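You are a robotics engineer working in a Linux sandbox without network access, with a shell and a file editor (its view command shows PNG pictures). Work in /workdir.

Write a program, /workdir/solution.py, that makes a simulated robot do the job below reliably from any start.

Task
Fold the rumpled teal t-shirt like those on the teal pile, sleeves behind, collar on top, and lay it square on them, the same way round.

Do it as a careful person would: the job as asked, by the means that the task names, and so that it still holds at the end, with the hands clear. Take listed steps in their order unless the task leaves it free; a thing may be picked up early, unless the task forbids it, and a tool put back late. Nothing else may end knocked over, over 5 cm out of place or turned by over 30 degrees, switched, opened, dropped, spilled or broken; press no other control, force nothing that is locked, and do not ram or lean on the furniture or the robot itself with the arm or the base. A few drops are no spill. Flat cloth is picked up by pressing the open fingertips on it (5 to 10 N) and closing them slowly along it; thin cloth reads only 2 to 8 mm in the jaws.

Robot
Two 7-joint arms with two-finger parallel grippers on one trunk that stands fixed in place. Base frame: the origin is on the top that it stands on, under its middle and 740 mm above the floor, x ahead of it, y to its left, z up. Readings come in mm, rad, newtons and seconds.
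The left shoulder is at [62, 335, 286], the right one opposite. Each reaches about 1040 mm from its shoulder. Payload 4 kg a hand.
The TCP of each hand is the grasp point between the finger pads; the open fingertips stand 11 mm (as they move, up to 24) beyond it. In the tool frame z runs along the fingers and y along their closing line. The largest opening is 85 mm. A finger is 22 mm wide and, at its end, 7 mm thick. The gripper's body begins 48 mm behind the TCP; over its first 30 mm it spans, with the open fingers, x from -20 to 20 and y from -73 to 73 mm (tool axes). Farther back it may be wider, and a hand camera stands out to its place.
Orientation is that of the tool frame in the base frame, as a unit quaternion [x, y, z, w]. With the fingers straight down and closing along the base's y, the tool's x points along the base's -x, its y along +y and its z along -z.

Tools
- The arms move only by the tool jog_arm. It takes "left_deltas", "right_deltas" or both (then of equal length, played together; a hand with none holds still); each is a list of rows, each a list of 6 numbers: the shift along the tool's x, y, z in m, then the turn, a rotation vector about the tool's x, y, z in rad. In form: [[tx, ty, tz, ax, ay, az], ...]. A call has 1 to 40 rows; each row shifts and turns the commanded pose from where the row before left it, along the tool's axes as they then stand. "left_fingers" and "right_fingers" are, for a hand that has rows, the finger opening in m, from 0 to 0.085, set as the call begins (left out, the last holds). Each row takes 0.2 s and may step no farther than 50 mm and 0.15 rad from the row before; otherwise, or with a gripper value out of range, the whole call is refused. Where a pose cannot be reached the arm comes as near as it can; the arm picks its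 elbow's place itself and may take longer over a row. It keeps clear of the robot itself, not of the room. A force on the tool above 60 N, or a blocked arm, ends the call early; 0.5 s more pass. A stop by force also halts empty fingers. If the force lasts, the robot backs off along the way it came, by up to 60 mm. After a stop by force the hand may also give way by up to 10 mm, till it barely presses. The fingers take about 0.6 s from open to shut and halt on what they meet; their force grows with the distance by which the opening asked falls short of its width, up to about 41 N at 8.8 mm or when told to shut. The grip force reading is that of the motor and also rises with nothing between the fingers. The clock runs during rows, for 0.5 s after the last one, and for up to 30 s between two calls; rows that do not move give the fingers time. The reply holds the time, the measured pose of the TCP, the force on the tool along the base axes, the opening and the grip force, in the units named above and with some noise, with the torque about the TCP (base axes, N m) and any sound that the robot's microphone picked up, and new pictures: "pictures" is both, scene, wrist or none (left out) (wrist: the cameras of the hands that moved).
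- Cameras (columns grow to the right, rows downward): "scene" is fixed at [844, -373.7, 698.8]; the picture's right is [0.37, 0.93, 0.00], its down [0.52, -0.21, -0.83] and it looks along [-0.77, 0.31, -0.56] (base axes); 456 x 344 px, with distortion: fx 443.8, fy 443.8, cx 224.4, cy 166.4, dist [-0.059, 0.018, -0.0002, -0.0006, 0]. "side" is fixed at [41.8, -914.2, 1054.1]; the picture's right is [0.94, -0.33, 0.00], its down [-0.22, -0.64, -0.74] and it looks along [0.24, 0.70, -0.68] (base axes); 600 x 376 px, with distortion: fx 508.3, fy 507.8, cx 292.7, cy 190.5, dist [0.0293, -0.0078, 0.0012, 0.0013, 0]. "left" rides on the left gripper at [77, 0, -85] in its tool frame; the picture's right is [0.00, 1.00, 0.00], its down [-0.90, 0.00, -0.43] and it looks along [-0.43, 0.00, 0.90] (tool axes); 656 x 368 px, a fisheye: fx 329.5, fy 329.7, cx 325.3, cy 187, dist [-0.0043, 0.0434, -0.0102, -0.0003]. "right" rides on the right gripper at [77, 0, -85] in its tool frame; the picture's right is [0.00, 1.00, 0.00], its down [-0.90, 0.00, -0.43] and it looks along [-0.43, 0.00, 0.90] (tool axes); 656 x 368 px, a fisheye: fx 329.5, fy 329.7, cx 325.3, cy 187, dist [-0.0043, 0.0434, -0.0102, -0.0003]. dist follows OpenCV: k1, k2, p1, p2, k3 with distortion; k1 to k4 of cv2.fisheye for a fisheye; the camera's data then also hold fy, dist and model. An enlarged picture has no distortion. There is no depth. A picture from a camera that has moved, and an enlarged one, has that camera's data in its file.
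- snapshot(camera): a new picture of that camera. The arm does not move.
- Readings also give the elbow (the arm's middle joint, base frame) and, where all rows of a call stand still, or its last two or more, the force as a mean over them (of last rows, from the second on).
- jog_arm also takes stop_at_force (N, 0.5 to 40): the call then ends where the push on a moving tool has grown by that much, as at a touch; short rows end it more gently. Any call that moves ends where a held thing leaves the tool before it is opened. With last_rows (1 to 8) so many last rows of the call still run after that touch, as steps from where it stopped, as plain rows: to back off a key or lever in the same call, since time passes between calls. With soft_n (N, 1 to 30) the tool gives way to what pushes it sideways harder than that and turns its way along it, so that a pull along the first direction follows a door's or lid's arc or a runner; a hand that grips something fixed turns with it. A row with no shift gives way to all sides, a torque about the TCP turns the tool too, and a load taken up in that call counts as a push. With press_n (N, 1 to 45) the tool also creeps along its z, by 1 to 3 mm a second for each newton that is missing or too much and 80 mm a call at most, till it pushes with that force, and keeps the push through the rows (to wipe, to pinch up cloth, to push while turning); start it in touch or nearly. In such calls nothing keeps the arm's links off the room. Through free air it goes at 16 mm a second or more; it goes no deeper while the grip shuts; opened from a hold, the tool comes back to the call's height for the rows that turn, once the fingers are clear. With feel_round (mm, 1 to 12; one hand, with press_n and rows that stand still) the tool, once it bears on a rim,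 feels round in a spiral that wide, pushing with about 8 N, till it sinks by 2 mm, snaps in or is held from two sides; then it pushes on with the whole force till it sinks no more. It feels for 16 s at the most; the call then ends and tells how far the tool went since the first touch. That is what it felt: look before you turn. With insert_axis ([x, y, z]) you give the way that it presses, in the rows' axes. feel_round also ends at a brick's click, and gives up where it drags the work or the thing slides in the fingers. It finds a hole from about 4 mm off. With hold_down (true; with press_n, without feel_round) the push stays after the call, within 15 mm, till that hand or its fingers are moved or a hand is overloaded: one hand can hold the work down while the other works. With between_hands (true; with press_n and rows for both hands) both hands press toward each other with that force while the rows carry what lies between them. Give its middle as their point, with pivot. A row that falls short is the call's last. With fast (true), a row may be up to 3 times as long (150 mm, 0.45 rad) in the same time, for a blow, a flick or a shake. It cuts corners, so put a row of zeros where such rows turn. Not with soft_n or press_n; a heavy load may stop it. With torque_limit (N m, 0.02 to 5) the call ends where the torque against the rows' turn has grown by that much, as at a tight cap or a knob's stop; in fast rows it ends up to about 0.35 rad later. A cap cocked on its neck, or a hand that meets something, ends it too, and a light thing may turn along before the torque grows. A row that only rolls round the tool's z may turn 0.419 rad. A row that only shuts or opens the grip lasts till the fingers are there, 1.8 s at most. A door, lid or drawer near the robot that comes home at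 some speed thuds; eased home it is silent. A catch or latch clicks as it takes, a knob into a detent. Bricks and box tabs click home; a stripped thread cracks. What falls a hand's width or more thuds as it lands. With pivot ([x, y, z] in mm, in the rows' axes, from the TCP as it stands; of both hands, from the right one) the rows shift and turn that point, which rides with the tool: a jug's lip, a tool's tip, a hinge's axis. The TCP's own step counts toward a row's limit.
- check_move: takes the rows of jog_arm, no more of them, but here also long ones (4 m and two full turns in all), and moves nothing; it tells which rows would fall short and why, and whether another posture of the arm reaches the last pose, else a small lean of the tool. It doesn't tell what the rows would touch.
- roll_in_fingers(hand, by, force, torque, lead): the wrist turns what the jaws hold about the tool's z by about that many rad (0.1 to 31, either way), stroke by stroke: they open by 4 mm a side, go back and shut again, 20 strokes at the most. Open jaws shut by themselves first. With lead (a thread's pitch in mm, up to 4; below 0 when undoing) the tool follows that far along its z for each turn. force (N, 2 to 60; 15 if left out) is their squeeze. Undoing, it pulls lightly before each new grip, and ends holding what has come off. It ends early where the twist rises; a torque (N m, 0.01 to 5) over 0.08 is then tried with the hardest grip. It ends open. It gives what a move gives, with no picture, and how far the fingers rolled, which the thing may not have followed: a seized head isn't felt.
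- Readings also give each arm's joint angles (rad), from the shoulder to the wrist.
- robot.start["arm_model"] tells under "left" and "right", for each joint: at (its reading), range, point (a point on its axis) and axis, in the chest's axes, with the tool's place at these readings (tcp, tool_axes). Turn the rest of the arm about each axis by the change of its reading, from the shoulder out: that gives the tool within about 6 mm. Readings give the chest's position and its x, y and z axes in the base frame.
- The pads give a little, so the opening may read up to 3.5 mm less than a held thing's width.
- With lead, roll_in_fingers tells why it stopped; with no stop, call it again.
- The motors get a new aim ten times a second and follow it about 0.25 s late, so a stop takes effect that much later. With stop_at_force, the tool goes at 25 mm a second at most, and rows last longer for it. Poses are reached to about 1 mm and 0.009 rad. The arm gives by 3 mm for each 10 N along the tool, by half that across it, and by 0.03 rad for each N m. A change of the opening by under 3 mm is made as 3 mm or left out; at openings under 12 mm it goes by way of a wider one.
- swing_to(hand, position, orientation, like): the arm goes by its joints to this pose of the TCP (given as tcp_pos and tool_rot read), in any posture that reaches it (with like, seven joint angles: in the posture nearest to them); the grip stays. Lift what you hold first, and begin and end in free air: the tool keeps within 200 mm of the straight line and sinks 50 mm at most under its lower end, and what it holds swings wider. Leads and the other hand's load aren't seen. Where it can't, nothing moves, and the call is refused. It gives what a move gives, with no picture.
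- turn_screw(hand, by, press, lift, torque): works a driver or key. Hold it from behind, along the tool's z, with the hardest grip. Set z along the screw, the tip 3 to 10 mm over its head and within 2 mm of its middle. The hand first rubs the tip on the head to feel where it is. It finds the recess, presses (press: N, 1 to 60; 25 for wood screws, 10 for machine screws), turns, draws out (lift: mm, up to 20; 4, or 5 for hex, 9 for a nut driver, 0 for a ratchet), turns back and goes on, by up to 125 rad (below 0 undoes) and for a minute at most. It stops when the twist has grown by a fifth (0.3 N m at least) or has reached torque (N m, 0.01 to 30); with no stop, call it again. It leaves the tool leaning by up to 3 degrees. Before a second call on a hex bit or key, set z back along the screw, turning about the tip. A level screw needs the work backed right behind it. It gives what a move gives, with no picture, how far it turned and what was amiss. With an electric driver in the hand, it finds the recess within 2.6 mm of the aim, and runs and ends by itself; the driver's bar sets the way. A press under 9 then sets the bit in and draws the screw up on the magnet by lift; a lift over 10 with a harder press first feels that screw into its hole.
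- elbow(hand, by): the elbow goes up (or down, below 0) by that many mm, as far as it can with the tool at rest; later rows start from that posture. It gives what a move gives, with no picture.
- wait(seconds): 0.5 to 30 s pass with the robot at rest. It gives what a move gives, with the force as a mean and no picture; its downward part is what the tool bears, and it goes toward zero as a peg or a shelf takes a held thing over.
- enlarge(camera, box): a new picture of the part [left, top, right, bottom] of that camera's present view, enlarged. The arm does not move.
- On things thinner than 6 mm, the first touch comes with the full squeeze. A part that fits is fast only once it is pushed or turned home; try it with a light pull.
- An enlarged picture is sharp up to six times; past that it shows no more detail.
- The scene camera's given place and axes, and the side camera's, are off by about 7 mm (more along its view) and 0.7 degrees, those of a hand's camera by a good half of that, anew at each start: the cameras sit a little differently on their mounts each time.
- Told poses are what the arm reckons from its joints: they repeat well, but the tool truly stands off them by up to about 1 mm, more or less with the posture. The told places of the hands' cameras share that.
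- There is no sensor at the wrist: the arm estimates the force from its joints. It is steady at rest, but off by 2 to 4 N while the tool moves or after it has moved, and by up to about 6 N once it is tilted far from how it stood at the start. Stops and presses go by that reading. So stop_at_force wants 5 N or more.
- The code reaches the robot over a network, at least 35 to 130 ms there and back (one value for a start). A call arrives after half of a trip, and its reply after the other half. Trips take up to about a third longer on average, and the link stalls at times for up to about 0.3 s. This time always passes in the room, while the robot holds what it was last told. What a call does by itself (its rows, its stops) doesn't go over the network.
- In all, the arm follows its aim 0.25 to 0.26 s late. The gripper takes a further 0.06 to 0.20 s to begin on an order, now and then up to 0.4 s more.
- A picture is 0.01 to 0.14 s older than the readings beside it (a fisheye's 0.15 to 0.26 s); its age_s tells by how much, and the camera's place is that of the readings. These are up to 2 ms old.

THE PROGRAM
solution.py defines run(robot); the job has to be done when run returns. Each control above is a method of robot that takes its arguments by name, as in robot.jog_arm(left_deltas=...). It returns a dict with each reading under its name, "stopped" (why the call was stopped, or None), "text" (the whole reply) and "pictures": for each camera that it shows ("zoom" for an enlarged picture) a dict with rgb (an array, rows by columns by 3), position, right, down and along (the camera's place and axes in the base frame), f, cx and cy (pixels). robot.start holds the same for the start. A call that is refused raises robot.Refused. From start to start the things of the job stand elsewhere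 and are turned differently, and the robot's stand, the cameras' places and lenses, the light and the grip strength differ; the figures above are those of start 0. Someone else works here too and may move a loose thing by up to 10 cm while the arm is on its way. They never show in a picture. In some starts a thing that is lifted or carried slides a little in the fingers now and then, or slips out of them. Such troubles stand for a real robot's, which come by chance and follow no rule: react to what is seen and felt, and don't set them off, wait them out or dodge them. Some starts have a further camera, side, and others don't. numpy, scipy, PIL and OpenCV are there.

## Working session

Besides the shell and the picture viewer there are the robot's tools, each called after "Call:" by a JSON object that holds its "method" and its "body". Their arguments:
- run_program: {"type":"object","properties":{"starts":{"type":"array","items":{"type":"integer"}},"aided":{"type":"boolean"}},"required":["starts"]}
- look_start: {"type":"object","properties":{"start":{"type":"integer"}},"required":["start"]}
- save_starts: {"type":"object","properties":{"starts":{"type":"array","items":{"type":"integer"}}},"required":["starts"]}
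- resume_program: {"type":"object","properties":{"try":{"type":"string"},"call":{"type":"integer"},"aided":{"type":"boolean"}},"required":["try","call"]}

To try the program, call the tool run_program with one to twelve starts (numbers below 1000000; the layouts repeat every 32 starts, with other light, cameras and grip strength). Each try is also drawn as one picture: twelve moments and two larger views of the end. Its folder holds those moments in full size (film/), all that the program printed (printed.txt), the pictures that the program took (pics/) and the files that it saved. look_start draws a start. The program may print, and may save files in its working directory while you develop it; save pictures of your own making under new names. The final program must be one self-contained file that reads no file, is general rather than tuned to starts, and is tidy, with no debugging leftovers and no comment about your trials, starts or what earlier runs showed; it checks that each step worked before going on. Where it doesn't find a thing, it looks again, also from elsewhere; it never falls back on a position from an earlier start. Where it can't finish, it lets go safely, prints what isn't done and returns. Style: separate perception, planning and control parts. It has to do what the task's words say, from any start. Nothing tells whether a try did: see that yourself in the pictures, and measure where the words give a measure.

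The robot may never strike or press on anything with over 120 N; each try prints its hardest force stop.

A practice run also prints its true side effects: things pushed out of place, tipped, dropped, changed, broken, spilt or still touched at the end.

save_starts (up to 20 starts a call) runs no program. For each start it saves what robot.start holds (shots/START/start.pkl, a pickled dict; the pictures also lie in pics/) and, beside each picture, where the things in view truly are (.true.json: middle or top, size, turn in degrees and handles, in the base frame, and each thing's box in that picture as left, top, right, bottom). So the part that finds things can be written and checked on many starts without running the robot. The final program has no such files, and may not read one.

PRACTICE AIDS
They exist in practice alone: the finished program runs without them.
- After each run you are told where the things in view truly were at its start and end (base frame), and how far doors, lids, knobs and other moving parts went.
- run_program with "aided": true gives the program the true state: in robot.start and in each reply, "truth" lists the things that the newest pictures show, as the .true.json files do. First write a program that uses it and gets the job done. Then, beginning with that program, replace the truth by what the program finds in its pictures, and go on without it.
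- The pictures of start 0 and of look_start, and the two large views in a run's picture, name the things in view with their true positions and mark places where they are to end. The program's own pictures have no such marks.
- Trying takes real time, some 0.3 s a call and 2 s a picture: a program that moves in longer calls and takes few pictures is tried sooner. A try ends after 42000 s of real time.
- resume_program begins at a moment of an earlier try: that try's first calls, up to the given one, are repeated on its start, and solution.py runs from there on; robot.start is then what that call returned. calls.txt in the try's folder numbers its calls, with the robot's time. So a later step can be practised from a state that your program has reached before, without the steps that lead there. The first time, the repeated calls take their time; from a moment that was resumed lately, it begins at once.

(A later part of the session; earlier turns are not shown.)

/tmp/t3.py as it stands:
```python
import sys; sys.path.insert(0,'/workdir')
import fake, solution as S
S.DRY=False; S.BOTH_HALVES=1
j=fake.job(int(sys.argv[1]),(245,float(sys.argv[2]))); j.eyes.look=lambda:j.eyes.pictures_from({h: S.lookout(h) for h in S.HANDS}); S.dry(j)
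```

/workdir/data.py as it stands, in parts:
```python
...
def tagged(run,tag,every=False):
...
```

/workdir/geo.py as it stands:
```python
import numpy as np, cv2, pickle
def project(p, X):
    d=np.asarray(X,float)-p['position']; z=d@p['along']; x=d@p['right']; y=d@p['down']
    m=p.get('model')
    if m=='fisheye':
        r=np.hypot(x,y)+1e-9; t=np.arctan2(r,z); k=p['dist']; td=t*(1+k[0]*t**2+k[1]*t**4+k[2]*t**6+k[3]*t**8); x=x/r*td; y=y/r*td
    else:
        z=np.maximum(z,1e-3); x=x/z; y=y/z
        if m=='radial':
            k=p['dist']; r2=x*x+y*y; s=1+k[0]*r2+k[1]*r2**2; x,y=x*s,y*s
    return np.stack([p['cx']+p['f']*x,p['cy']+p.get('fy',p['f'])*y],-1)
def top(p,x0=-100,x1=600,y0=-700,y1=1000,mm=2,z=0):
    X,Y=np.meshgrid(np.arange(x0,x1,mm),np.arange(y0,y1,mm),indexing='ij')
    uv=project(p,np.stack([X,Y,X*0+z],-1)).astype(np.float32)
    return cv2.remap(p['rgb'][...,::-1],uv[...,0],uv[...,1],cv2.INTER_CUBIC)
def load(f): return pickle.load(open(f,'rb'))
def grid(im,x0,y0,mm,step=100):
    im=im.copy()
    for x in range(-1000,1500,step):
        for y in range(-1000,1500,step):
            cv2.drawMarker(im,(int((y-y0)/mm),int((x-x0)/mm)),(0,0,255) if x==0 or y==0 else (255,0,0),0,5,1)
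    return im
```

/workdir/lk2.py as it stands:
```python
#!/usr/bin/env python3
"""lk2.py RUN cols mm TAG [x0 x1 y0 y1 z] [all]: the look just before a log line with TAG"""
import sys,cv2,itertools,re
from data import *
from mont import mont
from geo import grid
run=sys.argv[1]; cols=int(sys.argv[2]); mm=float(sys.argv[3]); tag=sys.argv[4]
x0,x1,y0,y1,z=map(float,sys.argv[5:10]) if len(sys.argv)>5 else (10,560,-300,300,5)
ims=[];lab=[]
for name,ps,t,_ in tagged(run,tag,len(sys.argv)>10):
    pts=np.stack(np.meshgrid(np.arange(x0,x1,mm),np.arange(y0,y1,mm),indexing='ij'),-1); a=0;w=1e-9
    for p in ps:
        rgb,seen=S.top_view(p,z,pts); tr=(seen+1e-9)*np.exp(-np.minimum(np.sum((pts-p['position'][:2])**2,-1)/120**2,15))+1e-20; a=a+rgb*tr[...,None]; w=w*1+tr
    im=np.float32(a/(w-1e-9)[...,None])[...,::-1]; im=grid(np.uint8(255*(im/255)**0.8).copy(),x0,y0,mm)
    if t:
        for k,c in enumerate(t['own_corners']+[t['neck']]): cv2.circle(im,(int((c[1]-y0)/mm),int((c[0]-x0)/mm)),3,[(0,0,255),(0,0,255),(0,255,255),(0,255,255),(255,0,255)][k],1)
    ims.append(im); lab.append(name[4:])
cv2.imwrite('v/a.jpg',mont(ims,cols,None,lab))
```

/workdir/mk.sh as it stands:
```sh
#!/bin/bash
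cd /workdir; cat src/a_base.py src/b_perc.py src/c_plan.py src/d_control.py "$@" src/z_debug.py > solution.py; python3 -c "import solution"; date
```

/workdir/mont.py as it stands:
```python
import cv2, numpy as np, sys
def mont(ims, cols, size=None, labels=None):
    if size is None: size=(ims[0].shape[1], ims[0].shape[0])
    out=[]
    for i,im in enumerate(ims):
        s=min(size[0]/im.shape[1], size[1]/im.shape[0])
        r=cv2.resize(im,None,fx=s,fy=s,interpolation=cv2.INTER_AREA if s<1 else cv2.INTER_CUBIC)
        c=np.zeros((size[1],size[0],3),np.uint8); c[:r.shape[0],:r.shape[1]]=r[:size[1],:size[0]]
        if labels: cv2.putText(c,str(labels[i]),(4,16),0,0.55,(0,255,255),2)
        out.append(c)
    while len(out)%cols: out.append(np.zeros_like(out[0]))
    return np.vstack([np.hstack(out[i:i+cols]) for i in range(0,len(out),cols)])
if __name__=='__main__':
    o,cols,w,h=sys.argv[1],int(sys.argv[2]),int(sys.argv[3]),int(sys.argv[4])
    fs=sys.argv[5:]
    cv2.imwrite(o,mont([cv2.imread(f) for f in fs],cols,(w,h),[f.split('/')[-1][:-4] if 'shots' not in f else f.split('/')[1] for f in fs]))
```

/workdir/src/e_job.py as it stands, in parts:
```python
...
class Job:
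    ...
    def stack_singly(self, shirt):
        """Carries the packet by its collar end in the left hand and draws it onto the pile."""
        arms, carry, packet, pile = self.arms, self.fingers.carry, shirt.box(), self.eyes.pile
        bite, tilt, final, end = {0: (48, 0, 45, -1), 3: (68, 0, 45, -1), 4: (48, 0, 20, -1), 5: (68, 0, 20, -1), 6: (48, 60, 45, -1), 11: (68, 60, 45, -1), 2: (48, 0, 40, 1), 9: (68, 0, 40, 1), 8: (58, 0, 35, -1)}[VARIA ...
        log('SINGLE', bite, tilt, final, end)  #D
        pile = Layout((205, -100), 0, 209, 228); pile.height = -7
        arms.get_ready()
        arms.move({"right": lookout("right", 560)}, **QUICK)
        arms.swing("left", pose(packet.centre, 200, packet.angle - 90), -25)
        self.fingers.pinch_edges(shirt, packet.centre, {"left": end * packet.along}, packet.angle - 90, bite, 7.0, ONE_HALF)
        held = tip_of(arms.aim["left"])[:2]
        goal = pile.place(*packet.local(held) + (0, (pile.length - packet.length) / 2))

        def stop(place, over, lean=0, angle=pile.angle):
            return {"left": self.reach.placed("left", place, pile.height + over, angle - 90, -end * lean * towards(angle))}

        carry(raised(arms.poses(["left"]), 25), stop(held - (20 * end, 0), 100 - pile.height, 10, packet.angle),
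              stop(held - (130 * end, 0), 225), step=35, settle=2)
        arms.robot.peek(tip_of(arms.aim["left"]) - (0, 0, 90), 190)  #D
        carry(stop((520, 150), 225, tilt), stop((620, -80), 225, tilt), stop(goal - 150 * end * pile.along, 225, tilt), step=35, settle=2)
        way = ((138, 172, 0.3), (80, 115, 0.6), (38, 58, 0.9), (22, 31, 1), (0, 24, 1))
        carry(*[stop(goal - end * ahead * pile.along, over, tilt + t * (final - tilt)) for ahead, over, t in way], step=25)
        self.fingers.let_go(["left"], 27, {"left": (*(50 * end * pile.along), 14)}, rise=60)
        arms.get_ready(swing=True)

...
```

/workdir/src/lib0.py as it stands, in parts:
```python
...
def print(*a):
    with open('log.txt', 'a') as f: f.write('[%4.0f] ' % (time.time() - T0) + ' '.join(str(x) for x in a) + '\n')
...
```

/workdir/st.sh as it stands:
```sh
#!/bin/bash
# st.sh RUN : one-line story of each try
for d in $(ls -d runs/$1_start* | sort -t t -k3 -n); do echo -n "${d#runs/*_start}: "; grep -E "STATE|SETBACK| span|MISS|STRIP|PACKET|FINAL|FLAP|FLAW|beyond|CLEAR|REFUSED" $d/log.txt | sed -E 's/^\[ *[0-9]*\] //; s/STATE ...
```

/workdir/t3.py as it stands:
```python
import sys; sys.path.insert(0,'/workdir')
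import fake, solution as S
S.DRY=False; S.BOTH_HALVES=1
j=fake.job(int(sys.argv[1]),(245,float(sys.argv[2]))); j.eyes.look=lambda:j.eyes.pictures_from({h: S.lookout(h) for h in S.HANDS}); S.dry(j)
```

```bash
cd /workdir && sed -i 's/pile = Layout((205, -100), 0, 209, 228)/pile = Layout((240, -130), 0, 209, 228)/; s/, 45, -1)/, 35, -1)/g; s/, 20, -1)/, 15, -1)/g; s/8: (58, 0, 35, -1)/8: (58, 30, 30, -1)/' src/e_job.py && ./mk.sh src/e_job.py; for v in 3 11; do python3 t3.py $v 617 2>&1 | sed -n '53,56p' | cut -c1-190; done
```

```text
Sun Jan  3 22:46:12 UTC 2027
53 rows 24 l [ 444. -130.  242.] q[ 42  45 -20  54  14  83  32] gap 331 pole 224 
54 rows 13 l [ 281. -130.   36.] q[ 91  48  10 104  51  36 -39] gap 109 pole 1 
55 rows 1 l [ 281. -130.   36.] q[ 91  48  10 104  51  36 -39] gap 109 pole 1 
56 rows 4 l [ 231. -130.  110.] q[ 94  39   5 103  45  48 -34] gap 80 pole -21 
53 rows 25 l [ 424. -130.  230.] q[ 79  38   1 100  76  60 -41] gap 141 pole 69 
54 rows 13 l [ 281. -130.   36.] q[ 79  49  -8 103  65  47 -48] gap 109 pole 62 
55 rows 1 l [ 281. -130.   36.] q[ 79  49  -8 103  65  47 -48] gap 109 pole 62 
56 rows 4 l [ 231. -130.  110.] q[ 82  40 -13 102  56  56 -42] gap 80 pole 25 
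```

Call:
{"method": "run_program", "body": {"starts": [0,2,3,4,5,6,8,9,11,18,50,82], "aided": true}}

```text
start 0: the program ran to its end; ended at 176 s after 88 calls; force stops 0; side effects: club tee is still touched; picture: runs/026_start0/film.png
truly, at the start (base frame, mm): teal t-shirt middle [222.0, -108.0, 33.0], its own corners (two of the hem, then the upper outer ends) [[233.0, -58.0, 35.0], [249.0, -77.0, 1.0], [227.0, -148.0, 1.0], [163.0, -3.0, 11.0]], the middle of its top edge [160.0, -121.0, 2.0], 17% lying open
truly, at the end (base frame, mm): teal t-shirt middle [302.0, -111.0, 5.0], its own corners (two of the hem, then the upper outer ends) [[48.0, -254.0, 10.0], [50.0, -53.0, 19.0], [439.0, -112.0, 6.0], [441.0, -280.0, 22.0]], the middle of its top edge [499.0, -76.0, -30.0], 72% lying open
Not done: the teal t-shirt does not lie neatly folded on its pile (the cloth lies out of reach).

start 2: the program ran to its end; ended at 309 s after 156 calls; force stops 0; side effects: none; picture: runs/026_start2/film.png
truly, at the start (base frame, mm): teal t-shirt middle [246.0, -10.0, 33.0], its own corners (two of the hem, then the upper outer ends) [[266.0, 37.0, 35.0], [279.0, 16.0, 1.0], [245.0, -51.0, 1.0], [206.0, 103.0, 11.0]], the middle of its top edge [183.0, -13.0, 2.0], 17% lying open
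truly, at the end (base frame, mm): teal t-shirt middle [367.0, -132.0, 22.0], its own corners (two of the hem, then the upper outer ends) [[252.0, -130.0, 7.0], [265.0, -89.0, 23.0], [362.0, -96.0, 26.0], [413.0, -140.0, 14.0]], the middle of its top edge [270.0, -145.0, 15.0], 21% lying open

start 3: the program ran to its end; ended at 313 s after 161 calls; force stops 0; side effects: none; picture: runs/026_start3/film.png
truly, at the start (base frame, mm): teal t-shirt middle [266.0, -59.0, 33.0], its own corners (two of the hem, then the upper outer ends) [[281.0, -9.0, 35.0], [296.0, -29.0, 1.0], [269.0, -99.0, 1.0], [214.0, 49.0, 11.0]], the middle of its top edge [204.0, -68.0, 2.0], 17% lying open
truly, at the end (base frame, mm): teal t-shirt middle [376.0, -129.0, 17.0], its own corners (two of the hem, then the upper outer ends) [[267.0, -140.0, 25.0], [277.0, -125.0, 3.0], [389.0, -116.0, 13.0], [431.0, -125.0, 5.0]], the middle of its top edge [263.0, -128.0, 35.0], 23% lying open

start 4: the program ran to its end; ended at 172 s after 87 calls; force stops 0; side effects: none; picture: runs/026_start4/film.png
truly, at the start (base frame, mm): teal t-shirt middle [229.0, -99.0, 33.0], its own corners (two of the hem, then the upper outer ends) [[269.0, -66.0, 35.0], [270.0, -91.0, 1.0], [209.0, -134.0, 1.0], [247.0, 20.0, 11.0]], the middle of its top edge [172.0, -71.0, 2.0], 18% lying open
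truly, at the end (base frame, mm): teal t-shirt middle [315.0, -107.0, 4.0], its own corners (two of the hem, then the upper outer ends) [[57.0, -252.0, 6.0], [64.0, -61.0, 17.0], [436.0, -103.0, 10.0], [457.0, -251.0, 22.0]], the middle of its top edge [501.0, -70.0, -42.0], 69% lying open
Not done: the teal t-shirt does not lie neatly folded on its pile (the cloth lies out of reach).

start 5: the program ran to its end; ended at 179 s after 87 calls; force stops 0; side effects: none; picture: runs/026_start5/film.png
truly, at the start (base frame, mm): teal t-shirt middle [323.0, -72.0, 33.0], its own corners (two of the hem, then the upper outer ends) [[339.0, -23.0, 35.0], [353.0, -43.0, 1.0], [325.0, -112.0, 1.0], [274.0, 38.0, 11.0]], the middle of its top edge [260.0, -79.0, 2.0], 18% lying open
truly, at the end (base frame, mm): teal t-shirt middle [302.0, -123.0, 4.0], its own corners (two of the hem, then the upper outer ends) [[34.0, -238.0, 9.0], [58.0, -50.0, 13.0], [429.0, -127.0, 12.0], [407.0, -360.0, 5.0]], the middle of its top edge [498.0, -106.0, -35.0], 73% lying open
Not done: the teal t-shirt does not lie neatly folded on its pile (the cloth lies out of reach).

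start 6: the program ran to its end; ended at 171 s after 87 calls; force stops 0; side effects: club tee is still touched; picture: runs/026_start6/film.png
truly, at the start (base frame, mm): teal t-shirt middle [307.0, -50.0, 33.0], its own corners (two of the hem, then the upper outer ends) [[332.0, -5.0, 35.0], [342.0, -28.0, 1.0], [300.0, -90.0, 1.0], [281.0, 67.0, 11.0]], the middle of its top edge [244.0, -44.0, 2.0], 17% lying open
truly, at the end (base frame, mm): teal t-shirt middle [285.0, -113.0, 5.0], its own corners (two of the hem, then the upper outer ends) [[30.0, -249.0, 10.0], [56.0, -64.0, 8.0], [407.0, -130.0, 14.0], [412.0, -335.0, 16.0]], the middle of its top edge [498.0, -77.0, -15.0], 73% lying open
Not done: the teal t-shirt does not lie neatly folded on its pile (the cloth lies out of reach).

start 8: the program ran to its end; ended at 202 s after 102 calls; force stops 0; side effects: none; picture: runs/026_start8/film.png
truly, at the start (base frame, mm): teal t-shirt middle [257.0, 18.0, 33.0], its own corners (two of the hem, then the upper outer ends) [[291.0, 57.0, 35.0], [296.0, 32.0, 1.0], [242.0, -20.0, 1.0], [256.0, 138.0, 11.0]], the middle of its top edge [197.0, 37.0, 2.0], 18% lying open
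truly, at the end (base frame, mm): teal t-shirt middle [312.0, -105.0, 4.0], its own corners (two of the hem, then the upper outer ends) [[50.0, -231.0, 2.0], [68.0, -40.0, 23.0], [432.0, -125.0, 17.0], [435.0, -259.0, 28.0]], the middle of its top edge [501.0, -81.0, -41.0], 70% lying open
Not done: the teal t-shirt does not lie neatly folded on its pile (the cloth lies out of reach).

start 9: the program ran to its end; ended at 198 s after 101 calls; force stops 0; side effects: none; picture: runs/026_start9/film.png
truly, at the start (base frame, mm): teal t-shirt middle [219.0, 62.0, 33.0], its own corners (two of the hem, then the upper outer ends) [[250.0, 104.0, 35.0], [257.0, 80.0, 1.0], [208.0, 23.0, 1.0], [207.0, 182.0, 11.0]], the middle of its top edge [157.0, 75.0, 2.0], 18% lying open
truly, at the end (base frame, mm): teal t-shirt middle [305.0, -123.0, 4.0], its own corners (two of the hem, then the upper outer ends) [[39.0, -253.0, 6.0], [53.0, -45.0, 19.0], [434.0, -140.0, 7.0], [425.0, -303.0, 19.0]], the middle of its top edge [500.0, -104.0, -35.0], 72% lying open
Not done: the teal t-shirt does not lie neatly folded on its pile (the cloth lies out of reach).

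start 11: the program ran to its end; ended at 170 s after 87 calls; force stops 0; side effects: none; picture: runs/026_start11/film.png
truly, at the start (base frame, mm): teal t-shirt middle [249.0, -121.0, 33.0], its own corners (two of the hem, then the upper outer ends) [[269.0, -73.0, 35.0], [282.0, -95.0, 1.0], [247.0, -161.0, 1.0], [211.0, -7.0, 11.0]], the middle of its top edge [186.0, -122.0, 2.0], 17% lying open
truly, at the end (base frame, mm): teal t-shirt middle [306.0, -112.0, 4.0], its own corners (two of the hem, then the upper outer ends) [[42.0, -247.0, 10.0], [55.0, -51.0, 22.0], [447.0, -107.0, 6.0], [433.0, -283.0, 27.0]], the middle of its top edge [501.0, -85.0, -35.0], 71% lying open
Not done: the teal t-shirt does not lie neatly folded on its pile (the cloth lies out of reach).

start 18: the program ran to its end; ended at 336 s after 160 calls; force stops 0; side effects: none; picture: runs/026_start18/film.png
truly, at the start (base frame, mm): teal t-shirt middle [257.0, -147.0, 33.0], its own corners (two of the hem, then the upper outer ends) [[265.0, -96.0, 35.0], [282.0, -114.0, 1.0], [265.0, -186.0, 1.0], [191.0, -46.0, 11.0]], the middle of its top edge [196.0, -164.0, 2.0], 18% lying open
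truly, at the end (base frame, mm): teal t-shirt middle [202.0, 575.0, 75.0], its own corners (two of the hem, then the upper outer ends) [[99.0, 559.0, 64.0], [127.0, 584.0, 69.0], [195.0, 586.0, 71.0], [208.0, 518.0, 72.0]], the middle of its top edge [76.0, 565.0, 63.0], 28% lying open; folded teal t-shirt middle [193.0, 567.0, 52.0], turned 90.0 degrees

start 50: the program ran to its end; ended at 271 s after 136 calls; force stops 0; side effects: none; picture: runs/026_start50/film.png
truly, at the start (base frame, mm): teal t-shirt middle [257.0, -147.0, 33.0], its own corners (two of the hem, then the upper outer ends) [[265.0, -96.0, 35.0], [282.0, -114.0, 1.0], [265.0, -186.0, 1.0], [191.0, -46.0, 11.0]], the middle of its top edge [196.0, -164.0, 2.0], 18% lying open
truly, at the end (base frame, mm): teal t-shirt middle [306.0, 11.0, 13.0], its own corners (two of the hem, then the upper outer ends) [[196.0, -14.0, 10.0], [188.0, 23.0, 10.0], [329.0, 166.0, 1.0], [281.0, -40.0, 9.0]], the middle of its top edge [181.0, 8.0, 10.0], 30% lying open
Not done: the teal t-shirt does not lie neatly folded on its pile (it is not folded to the size of those on the pile).

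start 82: the program ran to its end; ended at 280 s after 137 calls; force stops 0; side effects: none; picture: runs/026_start82/film.png
truly, at the start (base frame, mm): teal t-shirt middle [257.0, -147.0, 33.0], its own corners (two of the hem, then the upper outer ends) [[265.0, -96.0, 35.0], [282.0, -114.0, 1.0], [265.0, -186.0, 1.0], [191.0, -46.0, 11.0]], the middle of its top edge [196.0, -164.0, 2.0], 18% lying open
truly, at the end (base frame, mm): teal t-shirt middle [304.0, -10.0, 15.0], its own corners (two of the hem, then the upper outer ends) [[189.0, -19.0, 11.0], [190.0, 14.0, 13.0], [311.0, 78.0, 17.0], [341.0, -152.0, 4.0]], the middle of its top edge [180.0, -18.0, 14.0], 29% lying open
Not done: the teal t-shirt does not lie neatly folded on its pile (it is not folded to the size of those on the pile).
```

```bash
cd /workdir; ./st.sh 026 | cut -c1-330; grep -B3 -A3 "SETBACK" runs/026_start4/log.txt | cut -c1-330 | head -12; grep -A8 "FLAP right" runs/026_start4/log.txt | cut -c1-300 | head -14; ./lk2.py 026_start18,026_start50,026_start82 4 1.8 'STRIP|DRAWN|PACKET|FLAP right .{9}' 0 520 -250 250 4 all; cp v/a.jpg v/b.jpg; ./lk2.py 026_start2,026_start3 3 1.3 'PACKET' 160 520 -300 80 14 all; python3 - <<'E'
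import cv2,glob,numpy as np
a=cv2.imread('v/a.jpg'); h=a.shape[0]//2
rows=[np.hstack([cv2.resize(cv2.imread(f),(h,h)) for f in sorted(glob.glob(f'runs/026_start{s}/peek*.jpg'))[-2:]]) for s in (2,3)]
cv2.imwrite('v/a.jpg',np.hstack([a[:2*h],np.vstack(rows)]))
E
```

```text
0: he dr s522 st h341,-3 LAID(a167 m1.1 x49 1.3° 352x484 p0) Fl Fr X[the cloth lies out of reach] 
2: he dr s526 st h337,-0 LAID(a165 m1.0 x58 -3.7° 353x482 p0) Fl Fr STRIP(-4.1° 183x467 .93) PACKET(-7.5° 194x233 .92) PACKET(0.7° 196x221 .80) PACKET(6.8° 194x214 .77) 
3: he dr s538 st h336,-0 LAID(a171 m0.9 x45 -2.0° 352x482 p0) Fl Fr STRIP(-2.0° 183x472 .92) PACKET(-2.1° 195x233 .87) PACKET(0.0° 202x232 .72) PACKET(5.2° 206x226 .81) 
4: he dr s503 st h333,-6 LAID(a160 m0.9 x62 0.4° 351x478 p0) Fl Fr X[the cloth lies out of reach] 
5: he dr s512 st h335,-0 LAID(a170 m1.1 x50 -4.8° 351x481 p0) Fl Fr X[the cloth lies out of reach] 
6: he dr s543 st h335,0 LAID(a174 m1.5 x38 -0.4° 355x480 p0) Fl Fr X[the cloth lies out of reach] 
8: he dr s570 st s536 re h329,-1 LAID(a162 m0.9 x61 -1.5° 348x481 p0) Fl Fr X[the cloth lies out of reach] REFUSED swing 
9: he dr s553 st s549 re h335,-2 LAID(a167 m1.1 x54 -3.2° 354x485 p0) Fl Fr X[the cloth lies out of reach] 
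11: he dr s546 st h335,0 LAID(a165 m1.1 x55 -0.8° 351x480 p0) Fl Fr X[the cloth lies out of reach] 
18: he dr s520 st h340,-0 LAID(a142 m1.8 x53 1.0° 349x477 p0) Fl Fr STRIP(3.0° 184x425 .93) PACKET(0.0° 208x245 .88) FINAL(3.1° 218x237 .89) off [-1.3 6.8] beyond [7. 1.1 0.9 6.9] height 83.0 52.0 creases 616.0 308.0 emblem [ 5.4 -7.5] 
50: he dr s526 st h340,3 LAID(a134 m1.7 x69 0.6° 349x479 p0) Fl Fr STRIP(2.0° 193x421 .90) PACKET(7.2° 262x250 .79) X[it is not folded to the size of those on the pile] 
82: he dr s533 st h328,2 LAID(a132 m1.8 x76 0.0° 351x479 p0) Fl Fr STRIP(0.0° 188x409 .93) PACKET(0.0° 249x246 .82) X[it is not folded to the size of those on the pile] 
[ 974] pinch {'right': array([ 457.7, -287. ,   23.1,    0.4,    0. ,    0. ]), 'left': array([  99.4, -241.3,   25.2,    0.4,  -24. ,   -0.1])}
[ 976]   #82 jog_arm t=156.5 | l [104,-228,121] F[-1,0,-1] w31.6 q[68,49,-12,73,-15,66,-69] e[186,40,564] | r [457,-287,111] F[-1,1,1] w31.6 q[10,27,6,112,-4,40,-1] e[251,-301,659] 
[ 976]       NOTE left hand out of reach, approached as far as the arm can: row 4 (row 4: the arm would meet the robot's body; short by 16.0 mm and 0.017 rad)
[ 976] SETBACK the cloth lies out of reach
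[ 976]   #83 jog_arm t=157.5 | l [104,-228,121] F[-1,0,-1] w44.9 q[68,49,-12,73,-15,66,-69] e[186,40,564] | r [456,-287,111] F[-1,1,1] w45.6 q[10,27,6,112,-4,40,-1] e[252,-301,659] 
[ 978]   #84 jog_arm t=159.0 | l [105,-227,221] F[-1,0,-2] w44.9 q[67,43,-12,65,-15,79,-73] e[174,70,596] | r [456,-286,211] F[0,1,1] w45.6 q[11,18,7,104,-3,58,-3] e[188,-310,686] 
[ 980]   #85 swing_to t=162.4 | l [105,-227,220] F[-1,0,-2] w44.9 q[67,43,-12,65,-15,79,-73] e[174,70,596] | r [245,-559,550] F[-1,1,1] w45.6 q[-6,-14,42,72,-3,102,47] e[-34,-327,696] 
[ 971] FLAP right {'right': array([ 457.8, -295. ]), 'left': array([  93.3, -249.3])}
[ 972]   #80 jog_arm t=151.7 | l [440,202,316] F[-2,-1,0] w85.0 q[27,13,11,90,-3,78,-15] e[149,291,695] | r [438,-200,317] F[0,0,0] w85.0 q[22,13,4,90,-1,77,-18] e[148,-300,696] 
[ 974]   #81 jog_arm t=153.9 | l [221,2,277] F[-1,-1,1] w85.0 q[58,10,-7,101,1,69,-65] e[105,270,700] | r [419,-250,297] F[0,1,0] w85.0 q[17,9,6,98,-1,72,-11] e[125,-315,701] 
[ 974] pinch {'right': array([ 457.7, -287. ,   23.1,    0.4,    0. ,    0. ]), 'left': array([  99.4, -241.3,   25.2,    0.4,  -24. ,   -0.1])}
[ 976]   #82 jog_arm t=156.5 | l [104,-228,121] F[-1,0,-1] w31.6 q[68,49,-12,73,-15,66,-69] e[186,40,564] | r [457,-287,111] F[-1,1,1] w31.6 q[10,27,6,112,-4,40,-1] e[251,-301,659] 
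[ 976]       NOTE left hand out of reach, approached as far as the arm can: row 4 (row 4: the arm would meet the robot's body; short by 16.0 mm and 0.017 rad)
[ 976] SETBACK the cloth lies out of reach
[ 976]   #83 jog_arm t=157.5 | l [104,-228,121] F[-1,0,-1] w44.9 q[68,49,-12,73,-15,66,-69] e[186,40,564] | r [456,-287,111] F[-1,1,1] w45.6 q[10,27,6,112,-4,40,-1] e[252,-301,659] 
[ 978]   #84 jog_arm t=159.0 | l [105,-227,221] F[-1,0,-2] w44.9 q[67,43,-12,65,-15,79,-73] e[174,70,596] | r [456,-286,211] F[0,1,1] w45.6 q[11,18,7,104,-3,58,-3] e[188,-310,686] 
```

View /workdir/v/b.jpg

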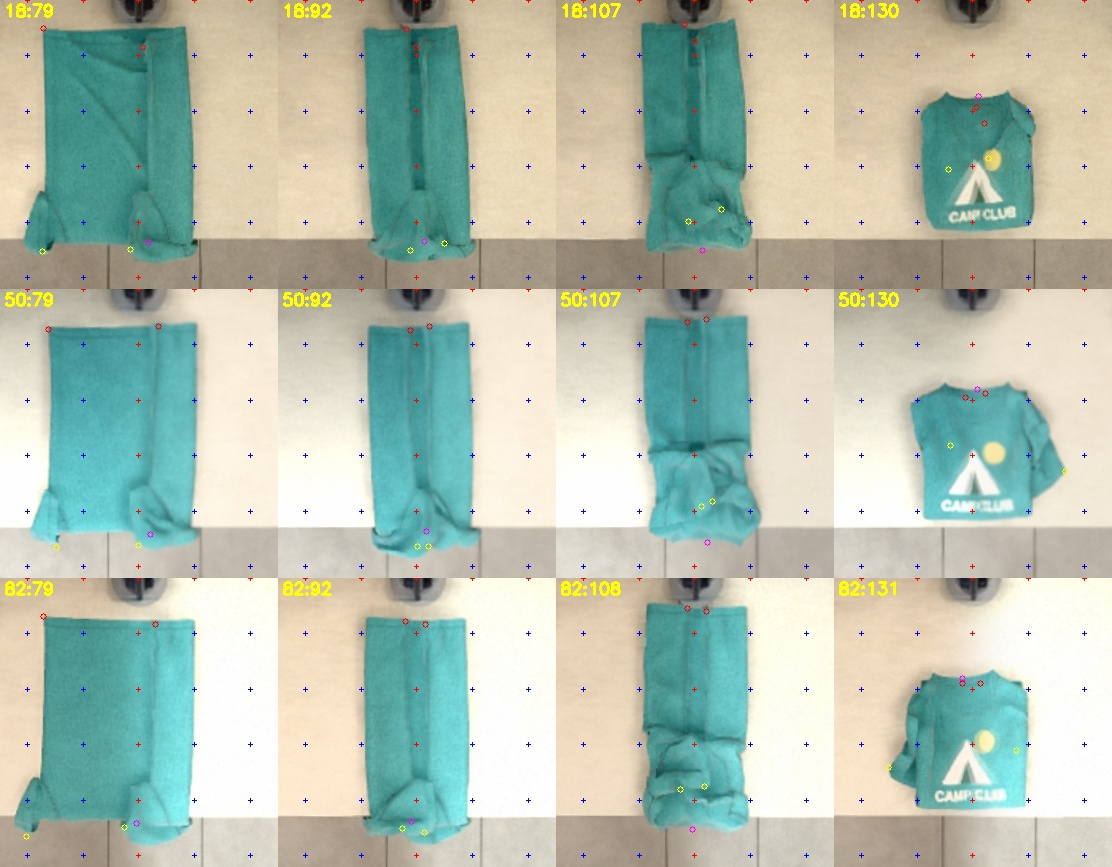

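View /workdir/v/a.jpg

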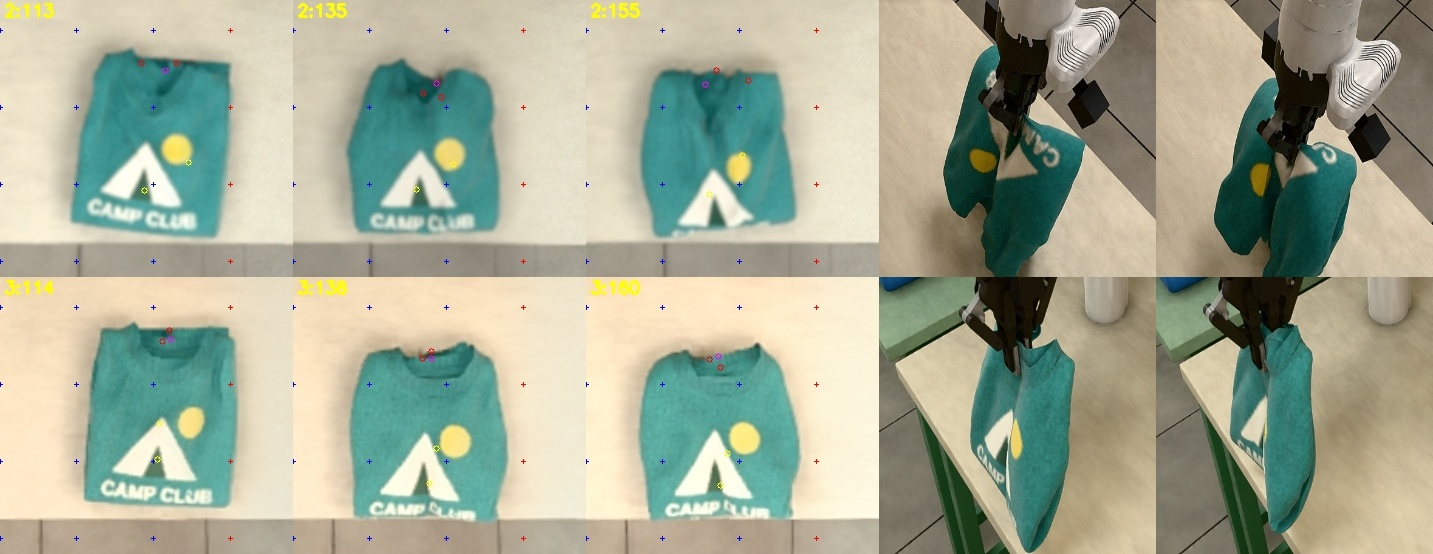

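```bash
cd /workdir && ./lk2.py 026_start18,026_start50,026_start82,024_start12,024_start15,024_start19 3 1.3 'STATE laid' 280 540 -300 300 4; python3 - <<'E'
from data import *
for n,ps,t,T in tagged('026_start18,026_start50,026_start82,024_start12,024_start15,024_start19,024_start34','STATE laid'): print(n,np.array(t['own_corners']).astype(int).tolist(),t['neck'])
for n,ps,t,T in tagged('026_start18,026_start50,026_start82,024_start12,024_start15,024_start19,024_start34','STRIP'): print(n,np.array(t['own_corners']).astype(int).tolist(),t['neck'])
import cv2,glob
a=cv2.imread('v/a.jpg'); w=a.shape[1]//3
cv2.imwrite('v/a.jpg',np.vstack([a,np.hstack([cv2.resize(cv2.imread(sorted(glob.glob(f'runs/026_start{s}/peek*.jpg'))[0]),(w,320)) for s in (18,50,82)])]))
E
```

```text
024/12:63 [[51, -170, 13], [50, 171, 7], [439, 207, 22], [428, -254, 7]] [502.0, 10.0, -31.0]
024/15:64 [[68, -172, 8], [76, 180, 6], [466, 191, 27], [449, -263, 17]] [501.0, -9.0, -60.0]
024/19:63 [[49, -160, 10], [73, 179, 8], [461, 191, 21], [442, -182, 22]] [500.0, -9.0, -46.0]
024/34:64 [[57, -177, 22], [57, 155, 15], [431, 195, 27], [438, -204, 21]] [500.0, -2.0, -28.0]
026/18:64 [[49, -180, 9], [83, 148, 22], [450, 169, 11], [448, -184, 22]] [441.0, 1.0, -89.0]
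026/50:64 [[74, -175, 10], [66, 176, 9], [466, 203, 0], [464, -155, -21]] [443.0, 8.0, -108.0]
026/82:64 [[72, -183, 5], [76, 171, 9], [466, 179, -19], [464, -207, -17]] [440.0, -8.0, -113.0]
024/12:91 [[47, -10, 15], [49, 29, 10], [428, -31, 16], [421, 81, 22]] [498.0, 10.0, -29.0]
024/15:92 [[71, -23, 17], [78, 23, 20], [449, -35, 22], [452, 65, 18]] [501.0, -7.0, -57.0]
024/19:91 [[61, -16, 15], [69, 33, 17], [445, -46, 12], [443, 36, 13]] [501.0, -8.0, -44.0]
024/34:92 [[63, -16, 29], [51, 21, 20], [413, -50, 13], [428, 45, 10]] [497.0, -7.0, -23.0]
026/18:92 [[53, -18, 18], [85, -1, 13], [451, -11, 1], [438, 49, 27]] [435.0, 14.0, -85.0]
026/50:92 [[75, -12, 14], [68, 23, 17], [463, 1, -7], [463, 21, 4]] [436.0, 17.0, -106.0]
026/82:92 [[78, -20, 19], [84, 15, 21], [451, -26, -12], [458, 14, 6]] [439.0, -10.0, -111.0]
```

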